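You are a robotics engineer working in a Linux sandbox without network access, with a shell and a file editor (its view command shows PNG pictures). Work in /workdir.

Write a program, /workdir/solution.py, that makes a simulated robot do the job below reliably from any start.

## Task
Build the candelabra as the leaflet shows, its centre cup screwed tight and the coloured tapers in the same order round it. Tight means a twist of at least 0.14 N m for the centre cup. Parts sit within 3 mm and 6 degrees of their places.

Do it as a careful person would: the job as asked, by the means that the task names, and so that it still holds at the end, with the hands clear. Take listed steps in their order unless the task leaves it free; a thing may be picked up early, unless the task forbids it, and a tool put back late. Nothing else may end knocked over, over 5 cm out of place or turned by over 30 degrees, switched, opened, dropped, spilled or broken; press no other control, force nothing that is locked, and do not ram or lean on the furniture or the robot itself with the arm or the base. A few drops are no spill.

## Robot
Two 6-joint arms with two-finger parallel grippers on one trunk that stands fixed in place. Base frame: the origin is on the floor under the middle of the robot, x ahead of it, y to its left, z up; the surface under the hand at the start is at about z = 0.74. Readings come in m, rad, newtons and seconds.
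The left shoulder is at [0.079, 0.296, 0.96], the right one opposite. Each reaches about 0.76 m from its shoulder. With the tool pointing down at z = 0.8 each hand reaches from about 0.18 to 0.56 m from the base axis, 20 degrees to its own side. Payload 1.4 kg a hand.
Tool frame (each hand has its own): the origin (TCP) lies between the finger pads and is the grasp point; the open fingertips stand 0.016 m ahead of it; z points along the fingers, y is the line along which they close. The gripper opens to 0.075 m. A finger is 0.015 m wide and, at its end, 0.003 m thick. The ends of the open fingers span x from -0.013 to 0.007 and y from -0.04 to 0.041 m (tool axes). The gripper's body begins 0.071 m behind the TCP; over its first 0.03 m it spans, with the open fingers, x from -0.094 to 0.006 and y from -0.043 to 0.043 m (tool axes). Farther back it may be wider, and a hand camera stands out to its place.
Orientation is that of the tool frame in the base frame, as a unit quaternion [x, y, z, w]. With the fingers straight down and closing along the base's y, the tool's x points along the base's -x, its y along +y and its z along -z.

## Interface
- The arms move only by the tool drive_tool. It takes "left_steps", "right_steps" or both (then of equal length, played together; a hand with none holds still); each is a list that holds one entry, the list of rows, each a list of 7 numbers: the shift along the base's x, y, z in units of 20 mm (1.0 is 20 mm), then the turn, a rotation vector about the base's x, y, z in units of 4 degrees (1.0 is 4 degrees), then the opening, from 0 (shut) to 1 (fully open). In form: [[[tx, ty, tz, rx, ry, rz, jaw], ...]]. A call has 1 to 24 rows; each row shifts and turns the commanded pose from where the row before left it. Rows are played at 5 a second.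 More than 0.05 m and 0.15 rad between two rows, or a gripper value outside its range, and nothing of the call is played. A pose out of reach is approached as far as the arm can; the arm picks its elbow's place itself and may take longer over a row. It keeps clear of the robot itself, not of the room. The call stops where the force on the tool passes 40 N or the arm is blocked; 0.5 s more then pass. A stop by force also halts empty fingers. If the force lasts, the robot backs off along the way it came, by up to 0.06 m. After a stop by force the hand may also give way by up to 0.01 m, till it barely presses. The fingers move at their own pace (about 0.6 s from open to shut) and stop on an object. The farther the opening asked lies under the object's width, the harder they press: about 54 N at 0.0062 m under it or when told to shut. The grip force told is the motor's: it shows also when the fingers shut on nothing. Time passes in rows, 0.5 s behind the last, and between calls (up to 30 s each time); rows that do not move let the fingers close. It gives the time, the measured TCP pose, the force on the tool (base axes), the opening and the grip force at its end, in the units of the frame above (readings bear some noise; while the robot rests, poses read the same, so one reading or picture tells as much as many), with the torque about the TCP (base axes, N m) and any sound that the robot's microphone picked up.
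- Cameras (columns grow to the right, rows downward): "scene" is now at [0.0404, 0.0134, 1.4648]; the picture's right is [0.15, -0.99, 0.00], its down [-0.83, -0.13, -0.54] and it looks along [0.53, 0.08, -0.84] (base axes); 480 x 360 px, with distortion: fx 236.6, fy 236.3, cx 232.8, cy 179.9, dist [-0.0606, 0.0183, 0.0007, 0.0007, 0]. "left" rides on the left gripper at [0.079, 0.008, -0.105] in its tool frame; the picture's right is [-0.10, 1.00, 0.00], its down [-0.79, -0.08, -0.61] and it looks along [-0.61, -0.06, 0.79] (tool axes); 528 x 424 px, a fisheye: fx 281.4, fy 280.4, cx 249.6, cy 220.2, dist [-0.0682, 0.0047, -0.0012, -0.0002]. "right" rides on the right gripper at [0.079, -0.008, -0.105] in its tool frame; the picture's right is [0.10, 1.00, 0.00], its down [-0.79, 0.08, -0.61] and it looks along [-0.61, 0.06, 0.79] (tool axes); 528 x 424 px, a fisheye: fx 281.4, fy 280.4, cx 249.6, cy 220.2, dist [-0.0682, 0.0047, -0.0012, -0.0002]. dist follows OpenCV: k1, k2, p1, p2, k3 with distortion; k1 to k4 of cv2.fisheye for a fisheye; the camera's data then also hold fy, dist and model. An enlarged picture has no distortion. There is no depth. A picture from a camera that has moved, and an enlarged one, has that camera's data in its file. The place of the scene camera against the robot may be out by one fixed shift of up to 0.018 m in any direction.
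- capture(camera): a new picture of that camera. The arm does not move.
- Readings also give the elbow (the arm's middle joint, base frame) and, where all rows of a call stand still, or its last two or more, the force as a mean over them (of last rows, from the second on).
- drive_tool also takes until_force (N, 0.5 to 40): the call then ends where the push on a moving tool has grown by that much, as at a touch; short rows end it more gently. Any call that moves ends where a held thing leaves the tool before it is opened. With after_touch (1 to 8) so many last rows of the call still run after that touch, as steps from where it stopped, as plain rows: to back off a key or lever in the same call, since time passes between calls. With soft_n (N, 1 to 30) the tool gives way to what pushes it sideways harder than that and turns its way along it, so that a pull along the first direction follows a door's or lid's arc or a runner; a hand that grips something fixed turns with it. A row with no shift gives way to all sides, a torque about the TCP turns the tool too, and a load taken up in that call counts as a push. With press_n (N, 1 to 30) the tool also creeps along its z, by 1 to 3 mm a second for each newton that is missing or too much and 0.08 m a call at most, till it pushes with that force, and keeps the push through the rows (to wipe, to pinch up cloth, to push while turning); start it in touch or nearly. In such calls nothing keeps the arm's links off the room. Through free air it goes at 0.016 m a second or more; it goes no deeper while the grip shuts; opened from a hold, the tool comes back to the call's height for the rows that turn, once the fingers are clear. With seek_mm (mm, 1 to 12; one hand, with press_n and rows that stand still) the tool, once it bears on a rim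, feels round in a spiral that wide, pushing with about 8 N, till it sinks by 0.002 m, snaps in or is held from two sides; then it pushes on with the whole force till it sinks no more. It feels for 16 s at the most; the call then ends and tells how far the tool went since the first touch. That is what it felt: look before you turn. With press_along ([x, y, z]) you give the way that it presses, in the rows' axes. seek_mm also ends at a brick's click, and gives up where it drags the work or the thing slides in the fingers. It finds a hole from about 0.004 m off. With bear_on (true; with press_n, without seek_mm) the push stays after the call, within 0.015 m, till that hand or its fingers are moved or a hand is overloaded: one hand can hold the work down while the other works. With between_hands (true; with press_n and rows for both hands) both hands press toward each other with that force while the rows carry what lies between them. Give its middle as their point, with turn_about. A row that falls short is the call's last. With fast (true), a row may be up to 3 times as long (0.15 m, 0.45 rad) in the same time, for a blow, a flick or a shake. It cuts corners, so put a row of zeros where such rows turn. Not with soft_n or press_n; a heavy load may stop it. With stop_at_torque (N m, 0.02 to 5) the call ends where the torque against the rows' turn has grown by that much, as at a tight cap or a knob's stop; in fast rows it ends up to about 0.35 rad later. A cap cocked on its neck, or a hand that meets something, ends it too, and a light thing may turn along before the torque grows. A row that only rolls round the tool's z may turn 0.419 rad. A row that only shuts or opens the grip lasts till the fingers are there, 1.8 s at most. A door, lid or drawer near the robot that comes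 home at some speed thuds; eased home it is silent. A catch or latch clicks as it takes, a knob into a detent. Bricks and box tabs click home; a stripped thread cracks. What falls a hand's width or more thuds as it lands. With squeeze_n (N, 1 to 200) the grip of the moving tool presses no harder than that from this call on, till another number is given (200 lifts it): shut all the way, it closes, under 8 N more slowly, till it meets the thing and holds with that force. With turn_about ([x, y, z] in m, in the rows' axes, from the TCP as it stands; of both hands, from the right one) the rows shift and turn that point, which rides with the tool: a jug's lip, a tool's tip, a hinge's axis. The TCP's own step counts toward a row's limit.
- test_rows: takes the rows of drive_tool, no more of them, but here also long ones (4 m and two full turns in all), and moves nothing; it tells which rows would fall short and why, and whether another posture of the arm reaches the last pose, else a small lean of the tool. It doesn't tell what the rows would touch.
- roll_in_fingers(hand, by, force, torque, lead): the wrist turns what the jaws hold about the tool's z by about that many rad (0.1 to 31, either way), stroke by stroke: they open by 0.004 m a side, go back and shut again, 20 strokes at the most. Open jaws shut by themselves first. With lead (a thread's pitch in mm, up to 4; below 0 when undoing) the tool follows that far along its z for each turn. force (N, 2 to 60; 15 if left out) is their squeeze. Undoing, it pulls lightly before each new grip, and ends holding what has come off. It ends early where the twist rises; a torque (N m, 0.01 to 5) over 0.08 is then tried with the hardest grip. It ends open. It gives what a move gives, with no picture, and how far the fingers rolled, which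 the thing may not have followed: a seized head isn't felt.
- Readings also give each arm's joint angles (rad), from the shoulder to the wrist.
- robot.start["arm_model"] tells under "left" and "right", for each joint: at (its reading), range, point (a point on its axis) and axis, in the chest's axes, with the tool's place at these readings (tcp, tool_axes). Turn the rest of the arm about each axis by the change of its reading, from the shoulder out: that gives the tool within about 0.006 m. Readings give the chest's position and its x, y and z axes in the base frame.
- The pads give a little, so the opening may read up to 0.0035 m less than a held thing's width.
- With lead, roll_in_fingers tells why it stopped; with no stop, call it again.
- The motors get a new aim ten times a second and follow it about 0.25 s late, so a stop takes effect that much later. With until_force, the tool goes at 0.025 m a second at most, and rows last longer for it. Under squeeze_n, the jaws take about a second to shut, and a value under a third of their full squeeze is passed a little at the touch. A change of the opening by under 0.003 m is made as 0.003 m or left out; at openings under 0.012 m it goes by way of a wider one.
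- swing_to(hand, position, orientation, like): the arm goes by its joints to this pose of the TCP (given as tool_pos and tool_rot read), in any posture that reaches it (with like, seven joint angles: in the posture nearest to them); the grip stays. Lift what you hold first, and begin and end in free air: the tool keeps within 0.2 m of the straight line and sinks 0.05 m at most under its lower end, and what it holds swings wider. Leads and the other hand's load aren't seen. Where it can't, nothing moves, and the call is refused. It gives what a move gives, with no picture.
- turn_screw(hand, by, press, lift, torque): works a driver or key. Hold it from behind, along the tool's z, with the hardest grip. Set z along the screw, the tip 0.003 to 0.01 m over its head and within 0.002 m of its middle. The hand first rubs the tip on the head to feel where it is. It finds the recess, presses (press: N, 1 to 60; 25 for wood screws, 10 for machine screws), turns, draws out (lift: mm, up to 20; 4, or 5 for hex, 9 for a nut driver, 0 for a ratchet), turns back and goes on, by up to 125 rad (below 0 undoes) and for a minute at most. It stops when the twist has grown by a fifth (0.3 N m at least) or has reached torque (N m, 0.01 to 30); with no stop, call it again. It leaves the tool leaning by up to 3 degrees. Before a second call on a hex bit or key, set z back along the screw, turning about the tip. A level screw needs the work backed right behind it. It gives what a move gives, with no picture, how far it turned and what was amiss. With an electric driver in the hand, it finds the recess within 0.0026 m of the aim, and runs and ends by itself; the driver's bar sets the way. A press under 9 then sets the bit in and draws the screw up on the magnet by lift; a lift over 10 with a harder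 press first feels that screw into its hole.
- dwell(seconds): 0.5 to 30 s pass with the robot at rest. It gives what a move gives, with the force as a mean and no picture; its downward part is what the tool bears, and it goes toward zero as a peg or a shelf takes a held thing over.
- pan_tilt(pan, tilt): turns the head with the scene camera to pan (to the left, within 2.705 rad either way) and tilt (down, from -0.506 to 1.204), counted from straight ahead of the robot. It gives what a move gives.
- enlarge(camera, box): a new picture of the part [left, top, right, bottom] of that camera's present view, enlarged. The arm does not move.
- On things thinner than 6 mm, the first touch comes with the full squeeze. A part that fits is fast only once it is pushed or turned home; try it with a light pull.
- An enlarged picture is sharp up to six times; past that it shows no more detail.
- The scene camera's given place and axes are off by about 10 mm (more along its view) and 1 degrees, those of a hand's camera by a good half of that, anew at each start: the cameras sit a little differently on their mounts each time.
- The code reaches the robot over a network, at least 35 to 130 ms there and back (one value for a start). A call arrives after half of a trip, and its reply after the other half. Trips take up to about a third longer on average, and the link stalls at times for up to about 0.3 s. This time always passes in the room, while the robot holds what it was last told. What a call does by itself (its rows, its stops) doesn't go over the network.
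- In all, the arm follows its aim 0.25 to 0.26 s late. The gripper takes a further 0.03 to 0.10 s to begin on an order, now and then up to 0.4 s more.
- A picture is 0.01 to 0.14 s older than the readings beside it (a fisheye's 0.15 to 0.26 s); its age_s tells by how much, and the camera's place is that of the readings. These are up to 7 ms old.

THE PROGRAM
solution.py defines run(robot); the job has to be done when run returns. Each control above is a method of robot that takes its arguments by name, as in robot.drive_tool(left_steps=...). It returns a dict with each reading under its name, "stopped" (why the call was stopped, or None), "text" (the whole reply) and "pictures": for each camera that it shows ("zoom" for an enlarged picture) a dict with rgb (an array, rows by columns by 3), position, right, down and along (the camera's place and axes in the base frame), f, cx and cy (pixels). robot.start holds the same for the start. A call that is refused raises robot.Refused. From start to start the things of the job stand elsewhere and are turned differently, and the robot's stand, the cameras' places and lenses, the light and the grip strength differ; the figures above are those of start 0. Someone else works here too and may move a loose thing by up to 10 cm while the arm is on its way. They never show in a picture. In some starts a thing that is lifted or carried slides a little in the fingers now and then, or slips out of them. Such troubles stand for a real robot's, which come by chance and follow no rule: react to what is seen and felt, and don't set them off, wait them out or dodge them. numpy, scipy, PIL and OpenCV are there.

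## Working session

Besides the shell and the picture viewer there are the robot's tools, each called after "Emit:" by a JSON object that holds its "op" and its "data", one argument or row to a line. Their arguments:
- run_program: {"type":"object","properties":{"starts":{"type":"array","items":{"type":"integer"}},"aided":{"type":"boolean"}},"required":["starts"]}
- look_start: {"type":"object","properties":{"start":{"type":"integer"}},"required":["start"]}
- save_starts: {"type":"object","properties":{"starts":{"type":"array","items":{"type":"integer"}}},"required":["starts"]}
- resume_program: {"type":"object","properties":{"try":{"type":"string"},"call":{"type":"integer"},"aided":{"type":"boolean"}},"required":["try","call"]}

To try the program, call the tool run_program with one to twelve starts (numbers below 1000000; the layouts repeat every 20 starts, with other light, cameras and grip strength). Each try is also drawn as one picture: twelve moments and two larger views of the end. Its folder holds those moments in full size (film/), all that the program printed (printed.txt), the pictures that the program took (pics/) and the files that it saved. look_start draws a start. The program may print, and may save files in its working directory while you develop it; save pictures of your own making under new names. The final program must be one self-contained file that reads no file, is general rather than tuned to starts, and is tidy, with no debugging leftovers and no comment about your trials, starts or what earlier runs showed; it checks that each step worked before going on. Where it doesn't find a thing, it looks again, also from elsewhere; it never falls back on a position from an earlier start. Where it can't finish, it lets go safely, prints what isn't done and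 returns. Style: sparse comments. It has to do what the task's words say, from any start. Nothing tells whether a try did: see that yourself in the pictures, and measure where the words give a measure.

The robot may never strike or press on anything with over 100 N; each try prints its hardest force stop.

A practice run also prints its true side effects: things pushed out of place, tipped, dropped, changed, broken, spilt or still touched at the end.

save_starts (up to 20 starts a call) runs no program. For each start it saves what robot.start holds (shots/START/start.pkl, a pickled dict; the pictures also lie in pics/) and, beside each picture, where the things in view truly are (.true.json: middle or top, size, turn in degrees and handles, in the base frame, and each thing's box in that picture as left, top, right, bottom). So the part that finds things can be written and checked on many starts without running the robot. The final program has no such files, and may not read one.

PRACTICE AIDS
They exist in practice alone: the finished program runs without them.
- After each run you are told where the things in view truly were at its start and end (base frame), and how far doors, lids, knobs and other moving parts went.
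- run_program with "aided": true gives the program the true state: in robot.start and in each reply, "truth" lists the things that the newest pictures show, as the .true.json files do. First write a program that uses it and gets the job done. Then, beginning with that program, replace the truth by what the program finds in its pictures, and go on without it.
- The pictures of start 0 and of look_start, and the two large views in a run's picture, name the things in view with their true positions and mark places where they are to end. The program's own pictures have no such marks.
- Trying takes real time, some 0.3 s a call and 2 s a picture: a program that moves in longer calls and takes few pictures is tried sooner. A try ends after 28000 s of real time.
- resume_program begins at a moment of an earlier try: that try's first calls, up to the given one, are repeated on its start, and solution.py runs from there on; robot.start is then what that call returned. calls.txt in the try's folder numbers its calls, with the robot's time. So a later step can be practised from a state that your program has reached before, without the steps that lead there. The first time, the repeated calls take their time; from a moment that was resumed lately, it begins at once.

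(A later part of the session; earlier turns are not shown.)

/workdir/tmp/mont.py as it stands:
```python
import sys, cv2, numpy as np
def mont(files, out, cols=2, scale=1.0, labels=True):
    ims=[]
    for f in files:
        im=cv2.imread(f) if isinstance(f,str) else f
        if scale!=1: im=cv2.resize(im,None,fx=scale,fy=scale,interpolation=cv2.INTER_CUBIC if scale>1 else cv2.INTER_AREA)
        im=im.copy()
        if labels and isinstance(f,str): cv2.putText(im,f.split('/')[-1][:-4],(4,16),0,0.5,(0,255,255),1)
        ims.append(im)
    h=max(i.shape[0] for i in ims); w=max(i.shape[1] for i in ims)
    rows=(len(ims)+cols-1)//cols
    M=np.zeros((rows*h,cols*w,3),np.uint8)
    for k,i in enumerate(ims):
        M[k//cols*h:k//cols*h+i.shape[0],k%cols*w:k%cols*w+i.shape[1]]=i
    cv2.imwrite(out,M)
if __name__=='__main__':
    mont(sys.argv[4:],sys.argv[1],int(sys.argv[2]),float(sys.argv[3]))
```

```bash
cd /workdir && cat src/30_fit*
```

```text
# ---------------------------------------------------------------- fitting shapes to pictures

def brass_tint(rgb):
    r, g, b = rgb[..., 0], rgb[..., 1], rgb[..., 2]
    return np.clip(5.0 * ((0.5 * r + 0.5 * np.minimum(g, r) - b) / (r + g + b + 45) - 0.06), 0, 1.3)


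def black_tint(rgb):
    high, low = rgb.max(-1), rgb.min(-1)
    return np.clip(1.35 - (high - low) / 28 - np.maximum(high - 170, 0) / 90, 0, 1)


def wood_tint(rgb):
    return np.clip(0.4 + 6 * (rgb[..., 0] - rgb[..., 1]) / (rgb.sum(-1) + 45), 0, 1)


def wax_tint(colour):
    wanted = (np.array(colour, np.float32) + 5) / (sum(colour) + 15)

    def tint(rgb):
        share = (rgb + 5) / (rgb.sum(-1, keepdims=True) + 15)
        return np.clip(1.15 - 5 * np.linalg.norm(share - wanted, axis=-1), 0, 1)
    return tint


def greenish(rgb):
    r, g, b = rgb[..., 0], rgb[..., 1], rgb[..., 2]
    return (g > 1.03 * r) & (g > 1.05 * b) & (r < 1.2 * b)


def colour_gain(rgb):
    """What makes the green of the table the same for each camera."""
    green = rgb[greenish(cv2.blur(rgb, (5, 5))) & (rgb[..., 1] > 60)]
    return np.array([112, 145, 119]) / np.median(green, axis=0) if len(green) > 2000 else np.ones(3)


def darkness(rgb):
    return -0.55 * np.log(rgb.sum(-1) + 60)


def slopes_of(picture, tint):
    """Where a tint rises in a picture, at half size, as vectors of length under one."""
    if tint not in picture.layers:
        small = cv2.resize(picture.rgb, None, fx=0.5, fy=0.5, interpolation=cv2.INTER_AREA)
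        level = cv2.GaussianBlur(tint(small.astype(np.float32)).astype(np.float32), (0, 0), 1.3)
        field = np.dstack(np.gradient(level)[::-1])
        field /= np.linalg.norm(field, axis=-1, keepdims=True) + 0.035
        field[[0, -1]] = field[:, [0, -1]] = 0
        picture.layers[tint] = field
    return picture.layers[tint]


def peaks_of(score, count, apart):
    top = np.argwhere(score >= cv2.dilate(score, np.ones((apart, apart), np.uint8)))
    return top[np.argsort(-score[tuple(top.T)])[:count]]


class Tie:
    """What is believed of a body's pose, on its own or relative to another body."""

    def __init__(self, body, spread, on=None, T=None):
        self.body, self.on = body, on
        self.T = T if T is not None else body.T.copy() if on is None else inv(on.T) @ body.T
        spread = np.asarray(spread, float)
        self.weight = np.diag(spread ** -2.0) if spread.ndim == 1 else np.linalg.inv(spread)

    def linear(self):
        """The error in the believed pose's axes, and how it grows with each body's nudge."""
        believed = self.T if self.on is None else self.on.T @ self.T
        back = np.kron(np.eye(2), believed[:3, :3].T)
        slopes = {self.body: back}
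        if self.on is not None:
            lever = np.eye(6)
            lever[:3, 3:] = -skew(self.body.p - self.on.p)
            slopes[self.on] = -back @ lever
        return back @ between(believed, self.body.T), slopes


def spread(shift, turn):
    """Standard deviations along and about x, y and z, from mm and degrees."""
    return np.r_[np.ones(3) * shift * MM, np.ones(3) * turn * DEG]


class Edges:
    """The edges of one body that a picture should show."""

    def __init__(self, picture, body, others, most=420):
        self.picture, self.body = picture, body
        eye = picture.T[:3, 3]
        rows = body.shape.edges(apply(inv(body.T), eye))
        self.local, self.tangent, self.kind = rows[:, :3], rows[:, 3:6], rows[:, 6]
        self.side = np.zeros(len(rows))
        pixels, normals, seen_from = self.view()
        self.keep(picture.holds(pixels, 4) & (seen_from[:, 2] > 0.03))
        self.keep(np.arange(len(self.local)) % (len(self.local) // (3 * most) + 1) == 0)
        pixels, normals, seen_from = self.view()
        distance = np.linalg.norm(seen_from, axis=1)
        close = np.maximum(0.35 * MM * picture.f[0] / distance, 0.5)[:, None]
        probes = pixels + normals * np.array([-close, close, -close - 2.2, close + 2.2])
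        rays = picture.rays(probes.reshape(-1, 2))
        bodies = [body] + [b for b in others if b is not body]
        depths = np.array([b.shape.depth(apply(inv(b.T), eye), rays @ b.T[:3, :3]) for b in bodies])
        depths = depths.reshape(len(bodies), 4, -1)
        first = depths.min(0)
        owner = np.where(np.isfinite(first), depths.argmin(0), -1)
        covered = (owner[2:] > 0) & (first[2:] < distance - 3 * MM)
        visible = (first[:2].max(0) > distance - 1.5 * MM) & ~covered.any(0)
        own = owner == 0
        border = (own[0] != own[1]) & (own[0] == own[2]) & (own[1] == own[3])
        alike = np.array([b.shape.tint is body.shape.tint for b in bodies] + [False])
        against_other = ~alike[np.where(own[2], owner[3], owner[2])]
        self.side = np.where(border & against_other & (self.kind != FAINT), np.where(own[0], -1.0, 1.0), 0.0)
        step = np.abs(np.minimum(first[0], 9) - np.minimum(first[1], 9)) > 8 * MM
        inner = own[2] & own[3] & ((self.kind != OUTLINE) | step)
        self.keep(visible & (border | inner | (self.kind == FAINT)))
        self.keep(np.arange(len(self.local)) % (len(self.local) // most + 1) == 0)
        self.offsets = self.strengths = None

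    def keep(self, which):
        self.local, self.tangent = self.local[which], self.tangent[which]
        self.kind, self.side = self.kind[which], self.side[which]

    def view(self):
        to_camera = inv(self.picture.T) @ self.body.T
        c = apply(to_camera, self.local)
        pixels = self.picture.to_pixels(c)
        along = unit(self.picture.to_pixels(c + 1e-4 * self.tangent @ to_camera[:3, :3].T) - pixels)
        return pixels, np.c_[along[:, 1], -along[:, 0]], c

    def response(self, reach):
        """How much each step across each edge looks like that edge."""
        pixels, normals, _ = self.view()
        steps = np.arange(-reach - 4, reach + 5)
        lines = pixels[:, None] + steps[:, None] * normals[:, None]
        along = np.c_[-normals[:, 1], normals[:, 0]][:, None]
        strips = [sample(self.picture.smooth(), lines + k * along) for k in (-1.2, 1.2)]
        colour = (strips[0] + strips[1]) / 2
        return pixels, normals, self.likeness(colour, self.picture.holds(lines[:, 3:-3], 1))

    def likeness(self, colour, inside):
        change = np.linalg.norm(colour[:, 4:-2] - colour[:, 2:-4], axis=-1)
        strength = change / (change + 22)
        tint = self.body.shape.tint(colour)
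        rise = (tint[:, 6:] + tint[:, 5:-1] - tint[:, 1:-5] - tint[:, :-6]) / 2
        even, least = (0.65, 0.45) if self.body.shape.matt else (0.35, 0.06)
        fitting = np.where(self.side[:, None] == 0, 0.6, np.clip(even + 2.2 * self.side[:, None] * rise, least, 1))
        light = colour.sum(-1)
        darkens = (light[:, 1:-5] - light[:, 5:-1]) / (light[:, 1:-5] + light[:, 5:-1] + 30)
        fitting = np.where(self.kind[:, None] == HOLE, np.clip(0.2 + 3.5 * darkens, 0.03, 1.2), fitting)
        return change, strength * fitting * inside

    def search(self, reach):
        """Keeps the three likeliest places of each edge."""
        self.pixels, self.normals, (change, score) = self.response(reach)
        before, at, after = change[:, :-2], change[:, 1:-1], change[:, 2:]
        peaks = np.where((at >= before) & (at > after), score[:, 1:-1], 0)
        fine = np.clip((before - after) / (2 * np.minimum(before - 2 * at + after, -1e-6)), -0.5, 0.5)
        places = np.arange(-reach, reach + 1) + fine
        best = np.argsort(-peaks * np.exp(-0.5 * (places / reach) ** 2), axis=1)[:, :3]
        self.offsets = np.take_along_axis(places, best, 1)
        self.strengths = np.take_along_axis(peaks, best, 1)

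    def votes(self, shifts):
        """How well the edges fit the picture under each shift, given in double pixels."""
        pixels, normals, _ = self.view()
        total = np.zeros(shifts.shape[:-1], np.float32)
        cues = [(self.body.shape.tint, self.side), (darkness, 1.0 * (self.kind == HOLE))]
        for tint, sign in cues + [(darkness, 0.7 * self.side), (darkness, -0.7 * self.side)] * self.body.shape.matt:
            used = np.flatnonzero(sign)[::len(sign) // 130 + 1]
            if len(used):
                field = slopes_of(self.picture, tint)
                at = np.rint((pixels[used] - 0.5) / 2).astype(int)[:, None, None] + shifts
                met = field[np.clip(at[..., 1], 0, len(field) - 1), np.clip(at[..., 0], 0, field.shape[1] - 1)]
                way = (normals[used] * sign[used, None]).astype(np.float32)[:, None, None]
                total += (np.maximum((met * way).sum(-1), 0) ** 2).sum(0) * (len(sign) // 130 + 1)
        return total

    def linear(self, width):
        """Residuals in pixels, their weights, and how they follow a shift of each point."""
        pixels, _, c = self.view()
        gaps = self.offsets - ((pixels - self.pixels) * self.normals).sum(1, keepdims=True)
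        odds = self.strengths ** 2 * np.exp(-0.5 * (gaps / width) ** 2)
        total = odds.sum(1) + 1e-12
        weight = total / (total + 0.06)
        nf = self.normals * self.picture.f
        slope = np.c_[nf, -(nf * c[:, :2]).sum(1) / c[:, 2]] / c[:, 2:]
        return (odds * gaps).sum(1) / total, weight, slope @ self.picture.T[:3, :3].T


class Fit:
    """Moves the tied bodies till their edges lie on those in the pictures."""

    def __init__(self, pictures, shown, ties, hiding=()):
        self.pictures, self.shown, self.ties = pictures, list(shown), ties
        self.others = self.shown + [b for b in hiding if b not in self.shown]
        self.free = list(dict.fromkeys(tie.body for tie in ties))
        self.slot = {b: slice(6 * i, 6 * i + 6) for i, b in enumerate(self.free)}
        self.edges, self.covariance, self.strain = [], None, 0.0

    def trace(self, most=420):
        pairs = [(p, b) for p in self.pictures for b in self.shown if in_sight(p, b)]
        edges = [Edges(p, b, [o for o in self.others if in_sight(p, o)], most) for p, b in pairs]
        self.edges = [e for e in edges if len(e.local) > 3]

    def rows(self, picture, seen, points, slope):
        J = np.zeros((len(slope), 6 * len(self.free)))
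        for body, sign in ((seen, 1), (picture.carrier, -1)):
            if body in self.slot:
                J[:, self.slot[body]] += sign * np.c_[slope, np.cross(points - body.p, slope)]
        return J

    def normal_equations(self, width, noise):
        size = 6 * len(self.free)
        H, g, self.strain = np.zeros((size, size)), np.zeros(size), 0.0
        for tie in self.ties:
            error, slopes = tie.linear()
            J = np.zeros((6, size))
            for body, slope in slopes.items():
                if body in self.slot:
                    J[:, self.slot[body]] = slope
            H += J.T @ tie.weight @ J
            g -= J.T @ tie.weight @ error
            self.strain += error @ tie.weight @ error
        for edges in self.edges:
            gaps, weight, slope = edges.linear(width)
            J = self.rows(edges.picture, edges.body, edges.body.point(edges.local), slope)
            weight = weight / (1.3 * noise ** 2 + (0.25 * MM) ** 2 * (slope ** 2).sum(1))
            # A whole outline may show a little wider or narrower than it is.
            outward = weight * edges.side
            swell = J.T @ outward
            loose = outward @ edges.side + 1 / (0.04 + (0.08 * MM) ** 2 * (slope ** 2).sum(1).mean())
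            H += J.T @ (J * weight[:, None]) - np.outer(swell, swell) / loose
            g += J.T @ (weight * gaps) - swell * (outward @ gaps) / loose
        return H, g

    def descend(self, width, noise):
        for _ in range(3):
            H, g = self.normal_equations(width, noise)
            step = np.linalg.solve(H, g)
            for body in self.free:
                body.T = nudged(body.T, step[self.slot[body]])
        self.covariance = np.linalg.inv(H)

    def refine(self, widths=(5, 3, 1.8, 1.1, 0.8), most=420):
        for i, width in enumerate(widths):
            if i % 2 == 0:
                self.trace(most)
            for edges in self.edges:
                edges.search(int(2.2 * width + 2))
            self.descend(width, width)
        self.grade()
        return self

    def poses(self):
        return [b.T.copy() for b in self.free]

    def restore(self, poses):
        for body, T in zip(self.free, poses):
            body.T = T.copy()

    def merit(self):
        return self.match - 0.002 * self.strain

    def slack(self, picture, body, point):
        """How many pixels a point of a body may be off, going by the ties alone."""
        self.edges = []
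        slope = picture.T[:3, :2].T * picture.f[0] / norm(point - picture.T[:3, 3])
        J = self.rows(picture, body, point, slope)
        return math.sqrt(np.diag(J @ np.linalg.solve(self.normal_equations(1, 1)[0], J.T)).max())

    def seek(self, picture, group, reach, tries=3):
        """Looks for a group of bodies up to reach pixels from where they are believed to be."""
        self.trace(260)
        wanted = [e for e in self.edges if e.picture is picture and e.body in group]
        if not wanted:
            return self
        steps = np.arange(-int(reach / 2), int(reach / 2) + 1)
        shifts = np.dstack(np.meshgrid(steps, steps))
        score = sum(e.votes(shifts) for e in wanted) * np.exp(-0.9 * (shifts ** 2).sum(-1) / reach ** 2)
        peaks = peaks_of(score.astype(np.float32), tries, 7)
        moves = [2.0 * shifts[tuple(k)] for k in peaks if score[tuple(k)] >= 0.72 * score[tuple(peaks[0])]]
        start, results = self.poses(), []
        steady = [e for e in self.edges if e.body not in group and e.body.match > 0.55]
        for move in moves + [np.zeros(2)] * all(norm(move) > 5 for move in moves):
            self.restore(start)
            self.edges = wanted + steady
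            for edges in self.edges:
                edges.pixels, edges.normals, _ = edges.view()
                edges.offsets = edges.normals @ move[:, None] * (edges in wanted)
                edges.strengths = np.full(edges.offsets.shape, 1.0)
            self.descend(reach, 8)
            self.refine((5, 3, 1.6), 200)
            results.append((self.merit(), self.poses()))
        self.restore(max(results, key=lambda r: r[0])[1])
        return self

    def evidence(self, body):
        """Unlike the share of found edges, this does not grow when a part of the body is taken to be hidden."""
        self.refine((1.5, 1), 2000)
        return self.found[body] - 0.3 * self.sought[body]

    def ransack(self, body, poses, reach, tries=5):
        """Tries a body in many poses, seeks it from those whose outline promises most, and returns the best evidence."""
        picture, promises, results = self.pictures[0], [], []
        steps = np.arange(-int(reach / 2), int(reach / 2) + 1)
        for body.T in poses:
            self.trace(130)
            votes = [e.votes(np.dstack(np.meshgrid(steps, steps))).max() / (len(e.local) + 20) for e in self.edges]
            promises.append(sum(votes))
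        for i in np.argsort(promises)[-tries:]:
            body.T = poses[i]
            results.append((self.seek(picture, [body], reach, 1).evidence(body) - self.strain, body.match, body.T))
        evidence, body.match, body.T = max(results, key=lambda result: result[0])
        return evidence

    def grade(self):
        """Gives each body the share of its edges that were found in place."""
        self.found, self.sought = dict.fromkeys(self.shown, 0.0), dict.fromkeys(self.shown, 0)
        for edges in self.edges:
            self.found[edges.body] += edges.linear(1.0)[1].sum()
            self.sought[edges.body] += len(edges.local)
        for body in self.shown:
            body.match = self.found[body] / (self.sought[body] + 5)
        self.match = sum(self.found.values()) / (sum(self.sought.values()) + 5)


def in_sight(picture, body):
    c = apply(inv(picture.T), body.middle())
    if c[2] < 0.02:
        return c[2] > -body.shape.radius and norm(c) < 2 * body.shape.radius
    size = 1.3 * picture.f[0] * body.shape.radius * norm(c) / c[2] ** 2
    return bool(picture.holds(picture.to_pixels(c), -size))
```

```bash
cd /workdir && cat dev/devlib.py; ls runs/024_start67 | head -80; grep -n "LOST\|PRINT\|SURVEY\|next_move" runs/024_start67/log.txt | cut -c1-220 | head -80
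```

```text
import glob, pickle, time, sys, os
os.environ['OPENBLAS_NUM_THREADS']='1'
for _f in sorted(glob.glob('/workdir/src/*.py')):
    exec(compile(open(_f).read(), _f, 'exec'))
sys.path.insert(0,'/workdir/tmp')
from mont import mont
np.set_printoptions(precision=4, suppress=True, linewidth=170)
def zooms(run):
    L=pickle.load(open(glob.glob(f'/workdir/runs/{run}*/log.pkl')[0],'rb')); out=[]; last={}
    for n,k,r,t in L:
        last={**last,**{a:b for a,b in r.items() if a!='pictures'}}
        if 'zoom' in r['pictures']: out.append((k['camera'],r['pictures']['zoom'],last))
    return L[0][2],out
def stated(d):
    c=Body('cam',None,Picture.stated_pose(d)); return Picture(d,c,np.eye(4))
def overlay(pic, bodies, hiding=(), scale=2, crop=True, pad=14):
    im=cv2.resize(pic.rgb[...,::-1],None,fx=scale,fy=scale,interpolation=cv2.INTER_CUBIC); allp=[]
    for b in bodies:
        if not in_sight(pic,b): continue
        e=Edges(pic,b,[o for o in list(bodies)+list(hiding) if in_sight(pic,o)],900)
        if not len(e.local): continue
        px,_,_=e.view(); allp.append(px)
        for p,s,k in zip(px,e.side,e.kind):
            q=((p+0.5)*scale-0.5)*16
            cv2.circle(im,(int(q[0]),int(q[1])),14,(255,0,255) if s else (255,255,0) if k==HOLE else (255,40,0),-1,cv2.LINE_AA,4)
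    if crop and allp:
        a=np.vstack(allp); lo=np.maximum(a.min(0)-pad,0)*scale; hi=(a.max(0)+pad)*scale
        im=im[int(lo[1]):int(hi[1]),int(lo[0]):int(hi[0])]
    return im
def pack(ims,out,W=1900):
    rows=[[]]; 
    for im in ims:
        im=im[:,:W]
        if rows[-1] and sum(i.shape[1] for i in rows[-1])+im.shape[1]>W: rows.append([])
        rows[-1].append(im)
    w=max(sum(i.shape[1] for i in r) for r in rows)
    M=np.zeros((sum(max(i.shape[0] for i in r) for r in rows),w,3),np.uint8); y=0
    for r in rows:
        x=0
        for i in r: M[y:y+i.shape[0],x:x+i.shape[1]]=i; x+=i.shape[1]
        y+=max(i.shape[0] for i in r)
    cv2.imwrite(out,M)
import json
def truth(k): return json.load(open(glob.glob(f'/workdir/shots/{k%20}/pics/*scene.true.json')[0]))['things']
def survey_data(k):
    d=pickle.load(open(f'/workdir/runs/007_start{k}/survey.pkl','rb'))
    class R: start=d['start']
    link=Link(R); room=Room(link); m=d['mosaic']; room.head.T=m['T'].copy(); room.stated=m['T'].copy()
    m={**m,'rgb':np.clip(m['rgb']*colour_gain(d['whole'][0]),0,255).astype(np.uint8)}
    return d,link,room,Picture(m,room.head,np.eye(4))
K12=[2,3,4,5,8,9,10,13,14,16,17,19]
def surveyed(k):
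    f=f'/workdir/tmp/sv{k}.pkl'
    d,link,room,pic=survey_data(k)
    s=Survey(room,pic); s.boards(); card=s.leaflet(); s.candelabra(Body('foot',FOOT,np.eye(4)),[]); s.racked_arms(); s.stood_tapers()
    s.hunt('arm','centre cup'); s.hunt('dish')
    room.parts=s.found; room.fixtures=[card]+s.clutter()
    return link,room,[Hand(link,x) for x in HANDS]
def rundir(r): return sorted(glob.glob(f'/workdir/runs/{r}*'),key=len)[0]
def load_pic(f):
    j=json.load(open(f[:-4]+'.json')); j=j.get('camera_data',j); return {**j,'rgb':cv2.imread(f)[...,::-1].copy()}
_LAST=[None]; _grade=Fit.grade
def _g(self): _grade(self); _LAST[0]=self
Fit.grade=_g
_RUNS={}
def run_data(r):
    if r not in _RUNS:
        d=rundir(r); D=pickle.load(open(d+'/looks.pkl','rb')); D['zooms']=dict(zip([i+1 for i,c in enumerate(D['calls']) if c[0]=='enlarge'],sorted(glob.glob(d+'/pics/*zoom.png'),key=lambda f:int(os.path.basename(f).split('_')[0])))); _RUNS[r]=D
    return _RUNS[r]
def shape_of(n,i): return (RACK,TRAY)[i] if n=='board' else TAPERS[n] if n in WAX else FOOT if n=="foot" else {'arm':ARM,'centre cup':CENTRE_CUP,'dish':DISH}[n]
def rebuild(r,call):
    D=run_data(r); rec=[x for x in D['looks'] if x['call']==call][0]
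    class R: start=D['start']
    link=Link(R); room=Room(link); h=Hand(link,rec['side'])
    B=[Body(n,shape_of(n,i),T.copy(),db,None,None if seat is None else seat.copy()) for i,(n,T,db,on,seat) in enumerate(rec['state'])]
    for b,s in zip(B,rec['state']):
        b.on=None if s[3] in (None,-2) else (B+[h.body])[s[3]]
        if b.on is h.body: h.held=b
    room.boards,room.parts=B[:2],B[2:]; h.joints=lambda:rec['q']; h.q=rec['q']; link.readings[h.side+'_gripper_width']=rec['width']; h.update()
    h.error,h.doubt,h.view.mount,h.body.T=rec['error'].copy(),rec['doubt'].copy(),rec['mount'],rec['T0'].copy()
    if h.held: h.held.T=h.T@h.held.seat
    rgb=np.clip(cv2.imread(D['zooms'][call])[...,::-1]*rec['gain'],0,255).astype(np.uint8)
    h.picture=lambda *a,**k: Picture({**rec['cam'],'rgb':rgb},h.body,h.view.mount)
    if rec.get('above'):
        A=rec['above']; room.head.T=A['head'].copy(); rgb2=np.clip(cv2.imread(D['zooms'][call+1])[...,::-1]*rec['gain2'],0,255).astype(np.uint8)
        room.picture=lambda *a: Picture({'rgb':rgb2,'f':A['f'][0],'cx':A['centre'][0],'cy':A['centre'][1]},room.head,A['mount'])
    elif len(rec['args'][0])>1: rec['args']=(rec['args'][0][:1],{})
    w=Worker(h,room,Planner(room,[h])); w.grip=h.held and KINDS[h.held.name]
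    return w,B[rec['target']],rec
def redo(r,call):
    w,t,rec=rebuild(r,call)
    try: w.look(t,*rec['args'][0],**rec['args'][1])
    except Failed as e: print('LOST',e)
    return _LAST[0],w
def mosaic_of(r,i=0):
    D=run_data(r); s=D['surveys'][i]
    class R: start=D['start']
    link=Link(R); room=Room(link); room.head.T=s['head'].copy()
    rgb=cv2.imread(rundir(r)+'/m%04d.png'%s['call'])[...,::-1].copy(); rgb[grown(opened((rgb==(112,145,119)).all(-1),3),3)]=(90,60,120)
    return link,room,Picture({'rgb':rgb,'f':s['f'][0],'cx':s['centre'][0],'cy':s['centre'][1]},room.head,s['mount']),s
calls.txt
film
film.png
log.txt
looks.pkl
m0014.png
m0095.png
m0468.png
m0551.png
m0563.png
m0579.png
m0588.png
m0602.png
m0627.png
m0858.png
o0015.jpg
o0029.jpg
o0038.jpg
o0049.jpg
o0063.jpg
o0075.jpg
o0086.jpg
o0095.jpg
o0103.jpg
o0115.jpg
o0126.jpg
o0133.jpg
o0145.jpg
o0156.jpg
o0166.jpg
o0177.jpg
o0188.jpg
o0200.jpg
o0211.jpg
o0221.jpg
o0233.jpg
o0242.jpg
o0253.jpg
o0267.jpg
o0276.jpg
o0284.jpg
o0296.jpg
o0307.jpg
o0316.jpg
o0324.jpg
o0336.jpg
o0349.jpg
o0362.jpg
o0373.jpg
o0384.jpg
o0394.jpg
o0405.jpg
o0415.jpg
o0427.jpg
o0437.jpg
o0448.jpg
o0459.jpg
o0461.jpg
o0468.jpg
o0472.jpg
o0486.jpg
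o0497.jpg
o0506.jpg
o0518.jpg
o0528.jpg
o0541.jpg
o0544.jpg
o0551.jpg
o0555.jpg
o0563.jpg
o0567.jpg
o0579.jpg
o0588.jpg
o0591.jpg
o0602.jpg
o0614.jpg
o0627.jpg
o0638.jpg
o0648.jpg
o0660.jpg
9:SURVEY call 15 found 19 members 0 foot [0.504 0.117 0.740] 51  5s ['yellow', 'orange', 'pink', 'blue', 'teal']
27:   next_move left arm at [0.288 0.385 0.747] tilt 90 lean 50 -> [0.370 0.084 0.828]
101:PRINT Trouble: the arm does not go in. call 87
105:SURVEY call 95 found 19 members 0 foot [0.372 0.100 0.740] 51  4s ['yellow', 'orange', 'pink', 'blue', 'teal']
133:   next_move left arm at [0.596 0.412 0.770] tilt 3 lean 30 -> [0.390 0.094 0.828]
169:   next_move left arm at [0.442 0.386 0.770] tilt 3 lean 10 -> [0.370 0.078 0.827]
207:   next_move left arm at [0.493 0.395 0.770] tilt 3 lean 20 -> [0.384 0.116 0.828]
245:   next_move left arm at [0.545 0.404 0.770] tilt 3 lean 20 -> [0.362 0.115 0.828]
288:   next_move left centre cup at [0.459 0.311 0.748] tilt 0 lean 30 -> [0.372 0.099 0.841]
443:   next_move right dish at [0.347 -0.086 0.747] tilt 15 lean 45 -> [0.474 0.059 0.850]
487:   next_move right dish at [0.438 -0.215 0.747] tilt 1 lean 30 -> [0.313 0.189 0.853]
533:   next_move right dish at [0.379 -0.319 0.748] tilt 1 lean 30 -> [0.371 0.099 0.881]
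575:   next_move right dish at [0.355 -0.181 0.747] tilt 1 lean 15 -> [0.269 0.070 0.857]
581:LOOK #461 LOST dish moved [0.0 0.0 0.0] [0.0 0.0 0.0] di0.08/264 bo0.69/69 wh0.00/0 te0.00/0 di0.00/0 0.8s
582:PRINT Trouble: the dish is not where it was expected. call 461
585:SURVEY call 468 found 19 members 9 foot [0.372 0.101 0.740] 51  5s ['yellow', 'orange', 'pink', 'blue', 'teal']
586:   next_move right dish at [0.380 -0.245 0.747] tilt 1 lean 15 -> [0.267 0.073 0.852]
625:   next_move right dish at [0.484 -0.093 0.747] tilt 1 lean 15 -> [0.366 -0.009 0.851]
682:   next_move right dish at [0.557 -0.339 0.748] tilt 1 lean 45 -> [0.440 0.185 0.853]
686:LOOK #544 LOST dish moved [0.0 0.0 0.0] [0.0 0.0 0.0] di0.31/216 bo0.59/162 ye0.82/102 or0.82/64 bl0.82/48 1.5s
687:PRINT Trouble: the dish is not where it was expected. call 544
690:SURVEY call 551 found 19 members 11 foot [0.372 0.101 0.740] 51  5s ['yellow', 'orange', 'pink', 'blue', 'teal']
691:   next_move none
697:LOOK #555 LOST dish moved [0.0 0.0 0.0] [0.0 0.0 0.0] di0.41/275 bo0.60/89 ye0.77/89 or0.53/8 bl0.00/0 0.6s
698:PRINT Trouble: the dish is not where it was expected. call 555
702:SURVEY call 563 found 19 members 11 foot [0.372 0.101 0.740] 51  4s ['yellow', 'orange', 'pink', 'blue', 'teal']
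703:   next_move none
709:LOOK #567 LOST dish moved [0.0 0.0 0.0] [0.0 0.0 0.0] di0.41/279 bo0.60/90 ye0.76/89 or0.53/8 bl0.00/0 0.8s
710:PRINT Trouble: the dish is not where it was expected. call 567
715:SURVEY call 579 found 19 members 11 foot [0.372 0.101 0.740] 51  6s ['yellow', 'orange', 'pink', 'blue', 'teal']
716:   next_move none
717:PRINT Trouble: no hand can take the dish. call 579
718:SURVEY call 588 found 19 members 11 foot [0.372 0.102 0.740] 51  6s ['yellow', 'orange', 'pink', 'blue', 'teal']
719:   next_move none
724:LOOK #591 LOST dish moved [0.0 0.0 0.0] [0.0 0.0 0.0] di0.35/192 bo0.62/275 ye0.81/89 or0.81/83 bl0.00/0 1.4s
725:PRINT Trouble: the dish is not where it was expected. call 591
729:SURVEY call 602 found 19 members 11 foot [0.372 0.101 0.740] 51  6s ['yellow', 'orange', 'pink', 'blue', 'teal']
730:   next_move none
755:SURVEY call 627 found 19 members 11 foot [0.373 0.100 0.740] 51  4s ['yellow', 'orange', 'pink', 'blue', 'teal']
756:   next_move left dish at [0.377 -0.182 0.747] tilt 0 lean 30 -> [0.441 0.184 0.852]
795:   next_move right white at [0.511 -0.218 0.748] tilt 0 lean 30 -> [0.372 0.100 0.882]
833:   next_move right yellow at [0.571 -0.288 0.749] tilt 0 lean 45 -> [0.315 0.191 0.853]
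878:   next_move right blue at [0.573 -0.219 0.747] tilt 0 lean 45 -> [0.473 0.059 0.855]
930:   next_move right orange at [0.510 -0.286 0.748] tilt 0 lean 30 -> [0.267 0.072 0.855]
970:   next_move right pink at [0.575 -0.152 0.749] tilt 1 lean 30 -> [0.362 -0.010 0.855]
1007:   next_move left teal at [0.515 -0.150 0.748] tilt 0 lean 60 -> [0.441 0.184 0.855]
1056:SURVEY call 858 found 19 members 18 foot [0.372 0.101 0.740] 51  4s ['teal', 'yellow', 'orange', 'pink', 'blue']
1057:PRINT The candelabra is built. call 858
```

```bash
cd /workdir && sed -n 1,130p runs/024_start67/log.txt | cut -c1-220
```

```text
   #1 drive_tool t=1.8 r n=6 F=[1.6 -0.5 0.5] w=75.0  
   #3 drive_tool t=4.2 l n=7 F=[-0.2 1.1 -0.8] w=75.0  
   route 1 nodes
   #5 drive_tool t=7.4 l n=11 F=[1.1 0.5 0.4] w=75.0  
   route 1 nodes
   #6 drive_tool t=10.2 r n=11 F=[0.0 2.3 -0.4] w=75.0  
   #7 pan_tilt t=11.4 l n=0 F=[0.3 0.8 0.9] w=75.0  
   #8 capture t=0.0 l n=0 F=[] w=0.0  
SURVEY call 15 found 19 members 0 foot [0.504 0.117 0.740] 51  5s ['yellow', 'orange', 'pink', 'blue', 'teal']
>> slide_foot foot   call 15
>> take foot  call 15
   route 2 nodes
   #16 drive_tool t=28.0 l n=20 F=[1.1 -0.2 0.3] w=75.0  
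LOOK #17 ok foot moved [14.9 3.8 -6.7] [1.2 2.4 -4.0] fo0.73/330 bo0.75/159 bo0.00/0 ce0.75/61 di0.00/0 0.4s
   #18 drive_tool t=30.1 l n=4 F=[1.9 -1.5 -0.5] w=75.0  
LOOK #19 ok foot moved [-1.6 0.9 0.1] [-0.0 0.1 -0.3] fo0.72/341 bo0.78/140 bo0.00/0 ce0.77/83 di0.00/0 0.2s
   #20 drive_tool t=31.8 l n=4 F=[-0.2 0.1 -0.3] w=75.0  
   #21 drive_tool t=32.9 l n=2 F=[-0.6 0.1 0.9] w=75.0  
   #22 drive_tool t=33.9 l n=2 F=[0.0 0.2 0.5] w=75.0  
   #23 drive_tool t=35.0 l n=2 F=[-0.8 0.6 -0.5] w=75.0  
   #24 drive_tool t=36.5 l n=1 F=[2.6 -1.5 2.1] w=63.6  
   #25 drive_tool t=40.4 l n=16 F=[5.5 -2.6 4.9] w=63.6  
   #26 drive_tool t=41.2 l n=1 F=[2.0 -1.0 0.3] w=63.6  
   #27 drive_tool t=42.4 l n=1 F=[0.0 -0.4 0.2] w=75.0  
   #28 drive_tool t=44.1 l n=5 F=[0.4 0.1 -0.7] w=75.0  
LOOK #29 ok foot moved [3.4 0.5 -5.8] [0.4 0.6 0.0] fo0.74/341 bo0.00/0 bo0.77/315 di0.00/0 ce0.72/374 0.3s
   next_move left arm at [0.288 0.385 0.747] tilt 90 lean 50 -> [0.370 0.084 0.828]
>> take arm  call 29
   route 2 nodes
   #30 drive_tool t=52.4 l n=24 F=[1.1 0.3 1.3] w=46.1  
   #31 drive_tool t=53.4 l n=2 F=[-0.6 0.5 0.6] w=46.1  
LOOK #32 ok arm moved [-5.1 -6.6 -1.8] [0.3 -0.4 0.8] ar0.80/339 bo0.60/154 ar0.77/52 ar0.00/0 ar0.00/0 0.2s
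   #33 drive_tool t=55.2 l n=4 F=[-0.2 0.5 1.7] w=46.1  
LOOK #34 ok arm moved [-0.1 0.8 -0.7] [0.2 0.4 0.5] ar0.74/335 bo0.60/86 ar0.00/0 ar0.00/0 ar0.00/0 0.2s
   #35 drive_tool t=56.9 l n=4 F=[-1.0 -0.1 0.8] w=46.1  
   #36 drive_tool t=58.0 l n=1 F=[-0.5 1.1 -0.3] w=27.2  
   #37 drive_tool t=59.9 l n=6 F=[-1.2 0.5 -0.9] w=27.2  
LOOK #38 ok arm moved [0.1 0.1 -0.4] [-0.8 -1.5 -0.5] held [0.1 0.1 -0.4] [-0.8 -1.5 -0.5] ar0.75/270 bo0.49/148 ar0.75/52 ar0.00/0 ce0.00/0 0.2s
>> mount arm call 38
   route 3 nodes
   #39 drive_tool t=66.8 l n=24 F=[-0.1 -0.1 -1.0] w=27.2  
   #40 drive_tool t=68.6 l n=6 F=[0.6 -1.3 -0.8] w=27.2  
LOOK #41 ok foot moved [2.6 -3.1 0.8] [-0.0 0.3 -0.9] held [0.4 -0.3 0.5] [0.5 2.4 0.2] fo0.78/349 ar0.82/251 bo0.78/102 di0.00/0 bo0.78/240 0.4s
   #42 drive_tool t=70.3 l n=3 F=[0.5 -0.2 0.5] w=27.2  
   #43 drive_tool t=71.4 l n=2 F=[-0.1 0.8 -0.3] w=27.2  
   #44 drive_tool t=72.4 l n=2 F=[0.7 0.4 -1.2] w=27.2  
   #45 drive_tool t=73.5 l n=2 F=[-0.3 -0.3 -1.5] w=27.2  
   above False [0.0 0.0 0.0] 
LOOK #46 ok foot moved [1.1 -0.5 -0.5] [-0.2 0.0 -0.2] held [-0.2 0.2 -0.5] [0.6 0.8 0.6] fo0.07/161 ar0.01/41 bo0.00/0 di0.58/151 bo0.00/0 0.5s
   lower to 24.0: [-1.0 0.1 23.7] [-0.7 0.3 -0.9]
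   #48 drive_tool t=75.7 l n=4 F=[0.0 0.4 2.1] w=27.2  
   above False [0.0 0.0 0.0] 
LOOK #49 ok foot moved [0.2 0.0 0.2] [-0.0 0.1 -0.1] held [-0.2 0.0 0.2] [0.2 -0.1 0.2] fo0.06/163 ar0.01/42 bo0.57/9 di0.58/142 bo0.00/0 0.5s
   lower to 13.0: [0.2 3.9 20.7] [0.6 0.2 -0.1]
   #51 drive_tool t=81.9 l n=24 F=[-0.5 1.7 0.9] w=27.2  
   #52 drive_tool t=82.9 l n=2 F=[-0.6 2.1 0.2] w=27.2  
   above False [0.0 0.0 0.0] 
LOOK #53 ok foot moved [0.2 -0.4 -0.1] [-0.0 -0.0 -0.2] held [-0.1 -0.0 -0.0] [-0.2 -0.3 -0.0] fo0.09/164 ar0.02/40 bo0.56/9 di0.54/155 bo0.00/0 0.5s
   wiggle to 14.0: [0.4 5.9 20.9] [1.9 0.2 0.0] C
   #55 drive_tool t=84.9 l n=3 F=[0.3 0.0 -1.6] w=27.2  
   #56 drive_tool t=86.1 l n=3 F=[-0.4 0.8 -1.7] w=27.2  
   #57 drive_tool t=87.2 l n=2 F=[-0.2 0.4 -1.5] w=27.2  
   above False [0.0 0.0 0.0] 
LOOK #58 ok foot moved [-0.8 1.2 0.4] [-0.2 0.0 -0.1] held [0.3 -0.0 -0.1] [-0.0 -0.2 -0.2] fo0.08/159 ar0.01/38 bo0.00/0 di0.59/147 bo0.00/0 0.5s
   lower to 24.0: [-0.0 -1.5 24.0] [0.4 -0.4 -0.3]
   #60 drive_tool t=88.9 l n=2 F=[-1.0 0.9 -2.0] w=27.2  
   #61 drive_tool t=90.0 l n=2 F=[0.1 0.6 -1.8] w=27.2  
   #62 drive_tool t=91.0 l n=2 F=[0.1 -0.4 -1.1] w=27.2  
   above False [0.0 0.0 0.0] 
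LOOK #63 ok foot moved [0.2 -0.0 -0.1] [-0.0 -0.0 0.0] held [-0.1 0.0 0.1] [0.2 0.6 0.2] fo0.06/160 ar0.01/39 bo0.00/0 di0.60/151 bo0.00/0 0.5s
   lower to 24.0: [-0.5 0.1 25.0] [-0.6 -0.6 -0.5]
   #65 drive_tool t=93.2 l n=4 F=[-1.6 2.0 1.4] w=27.2  
   above False [0.0 0.0 0.0] 
LOOK #66 ok foot moved [0.8 -0.1 0.5] [-0.0 0.1 -0.1] held [-0.1 0.1 -0.2] [-0.1 -0.0 0.1] fo0.08/164 ar0.01/41 bo0.00/0 di0.58/143 bo0.00/0 0.4s
   lower to 13.0: [1.7 3.0 20.9] [-0.3 -0.4 -0.2]
   #68 drive_tool t=99.4 l n=24 F=[-1.1 2.3 0.2] w=27.2  
   #69 drive_tool t=100.5 l n=2 F=[-1.3 1.4 1.2] w=27.2  
   above False [0.0 0.0 0.0] 
LOOK #70 ok foot moved [0.3 0.0 -0.7] [-0.1 0.1 -0.0] held [-0.1 0.0 0.1] [-0.2 -0.3 0.0] fo0.08/163 ar0.01/39 bo0.00/0 di0.56/154 bo0.00/0 0.5s
   wiggle to 14.0: [-0.0 5.9 20.9] [1.7 -0.1 0.2] C
   #72 drive_tool t=102.4 l n=3 F=[0.5 0.0 -1.4] w=27.2  
   #73 drive_tool t=103.4 l n=2 F=[0.8 -0.6 -2.0] w=27.2  
   #74 drive_tool t=104.5 l n=2 F=[0.9 -0.4 -1.7] w=27.2  
   above False [0.0 0.0 0.0] 
LOOK #75 ok foot moved [-0.4 -0.4 -0.2] [0.0 -0.0 -0.1] held [0.3 -0.0 -0.2] [0.2 0.2 -0.1] fo0.07/155 ar0.01/39 bo0.00/0 di0.60/151 bo0.00/0 0.5s
   lower to 24.0: [-2.1 -2.6 23.9] [-0.5 -0.3 -0.7]
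   #77 drive_tool t=106.2 l n=2 F=[-0.6 -0.3 -0.7] w=27.2  
   #78 drive_tool t=107.3 l n=2 F=[-0.7 -0.5 -1.6] w=27.2  
   above False [0.0 0.0 0.0] 
LOOK #79 ok foot moved [-0.0 -0.1 0.2] [0.0 -0.0 -0.1] held [-0.0 0.0 0.1] [-0.1 -0.1 -0.0] fo0.07/158 ar0.01/39 bo0.00/0 di0.59/153 bo0.00/0 0.5s
   lower to 24.0: [0.3 -0.5 24.7] [-0.1 -0.6 -0.7]
   #81 drive_tool t=109.5 l n=4 F=[-1.7 1.3 2.0] w=27.2  
   above False [0.0 0.0 0.0] 
LOOK #82 ok foot moved [1.0 0.3 0.4] [-0.1 0.1 -0.0] held [-0.2 0.1 -0.2] [-0.0 0.2 0.1] fo0.07/162 ar0.01/38 bo0.49/6 di0.57/153 bo0.00/0 0.4s
   lower to 13.0: [2.5 1.2 20.9] [0.1 -0.9 -0.3]
   #84 drive_tool t=115.6 l n=24 F=[-1.5 1.4 1.1] w=27.2  
   #85 drive_tool t=116.5 l n=1 F=[-0.1 2.2 1.4] w=27.2  
   above False [0.0 0.0 0.0] 
LOOK #86 ok foot moved [0.7 -1.4 -1.1] [0.1 0.1 0.0] held [-0.1 -0.0 0.0] [-0.1 -0.1 0.0] fo0.07/163 ar0.01/39 bo0.00/0 di0.58/150 bo0.00/0 0.5s
   wiggle to 14.0: [-1.8 6.9 21.0] [1.7 -0.1 0.6] C
PRINT Trouble: the arm does not go in. call 87
   #88 drive_tool t=119.0 l n=6 F=[0.4 0.0 -2.6] w=27.2  
   route 2 nodes
   #89 drive_tool t=124.7 l n=23 F=[-0.6 0.3 -1.4] w=27.2  
SURVEY call 95 found 19 members 0 foot [0.372 0.100 0.740] 51  4s ['yellow', 'orange', 'pink', 'blue', 'teal']
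LOOK #96 ok arm moved [0.0 0.0 -0.3] [-0.9 0.1 -0.5] held [0.0 0.0 -0.3] [-0.9 0.1 -0.5] ar0.72/267 bo0.00/0 bo0.00/0 te0.00/0 di0.00/0 0.1s
>> mount arm call 96
   route 2 nodes
   #97 drive_tool t=135.1 l n=24 F=[0.9 1.4 1.4] w=27.2  
LOOK #98 ok foot moved [6.6 -6.1 2.2] [1.2 0.3 0.1] held [0.3 0.1 1.1] [1.2 0.3 0.3] fo0.78/357 ar0.84/269 bo0.84/268 di0.74/147 di0.83/162 0.5s
   #99 drive_tool t=137.2 l n=4 F=[-0.1 0.8 0.6] w=27.2  
   #100 drive_tool t=138.2 l n=2 F=[0.4 -0.3 -0.4] w=27.2  
   #101 drive_tool t=139.3 l n=2 F=[1.5 -0.9 -0.4] w=27.2  
   #102 drive_tool t=140.3 l n=2 F=[0.1 0.6 -0.5] w=27.2  
   above True [0.1 0.1 0.1] fo0.69/353 ar0.60/183
LOOK #103 ok foot moved [0.5 -0.3 -0.4] [0.1 -0.0 -0.0] held [-0.1 0.1 -0.9] [-0.7 -0.4 -0.1] fo0.71/643 ar0.69/450 bo0.83/276 di0.69/187 di0.77/106 0.9s
   lower to 24.0: [-0.6 0.3 23.7] [0.3 0.6 0.7]
   #105 drive_tool t=142.7 l n=3 F=[-1.1 0.9 -0.6] w=27.2  
   above True [-0.1 -0.7 0.6] fo0.70/344 ar0.70/167
LOOK #106 ok foot moved [0.3 -0.5 0.3] [-0.0 0.0 -0.1] held [0.2 -0.2 0.4] [-0.0 -0.3 -0.3] fo0.71/625 ar0.74/402 bo0.82/255 di0.69/154 bo0.00/0 0.8s
   lower to 13.0: [-0.5 -0.1 13.4] [-0.4 -0.3 1.0]
   #108 drive_tool t=149.2 l n=24 F=[-1.7 1.4 -0.3] w=27.2  
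   #109 drive_tool t=151.4 l n=8 F=[1.8 0.3 -0.7] w=27.2  
   above True [1.7 1.7 0.7] fo0.73/388 ar0.70/131
LOOK #110 ok foot moved [-0.1 -0.9 -0.3] [0.0 -0.0 0.0] held [4.4 -0.3 -5.1] [-2.4 0.8 -2.5] fo0.73/659 ar0.73/363 bo0.82/249 di0.69/116 bo0.00/0 0.8s
   wiggle to -4.0: [0.1 -3.4 -0.9] [-0.0 -0.3 2.9] R
   #112 drive_tool t=153.3 l n=1 F=[1.1 -0.4 -1.4] w=27.2  
   #113 drive_tool t=154.5 l n=1 F=[1.5 -0.8 -0.7] w=46.2  
   #114 drive_tool t=156.1 l n=5 F=[0.4 -0.2 -1.5] w=46.2  
   above True [0.0 -0.0 0.0] ar0.76/305
```

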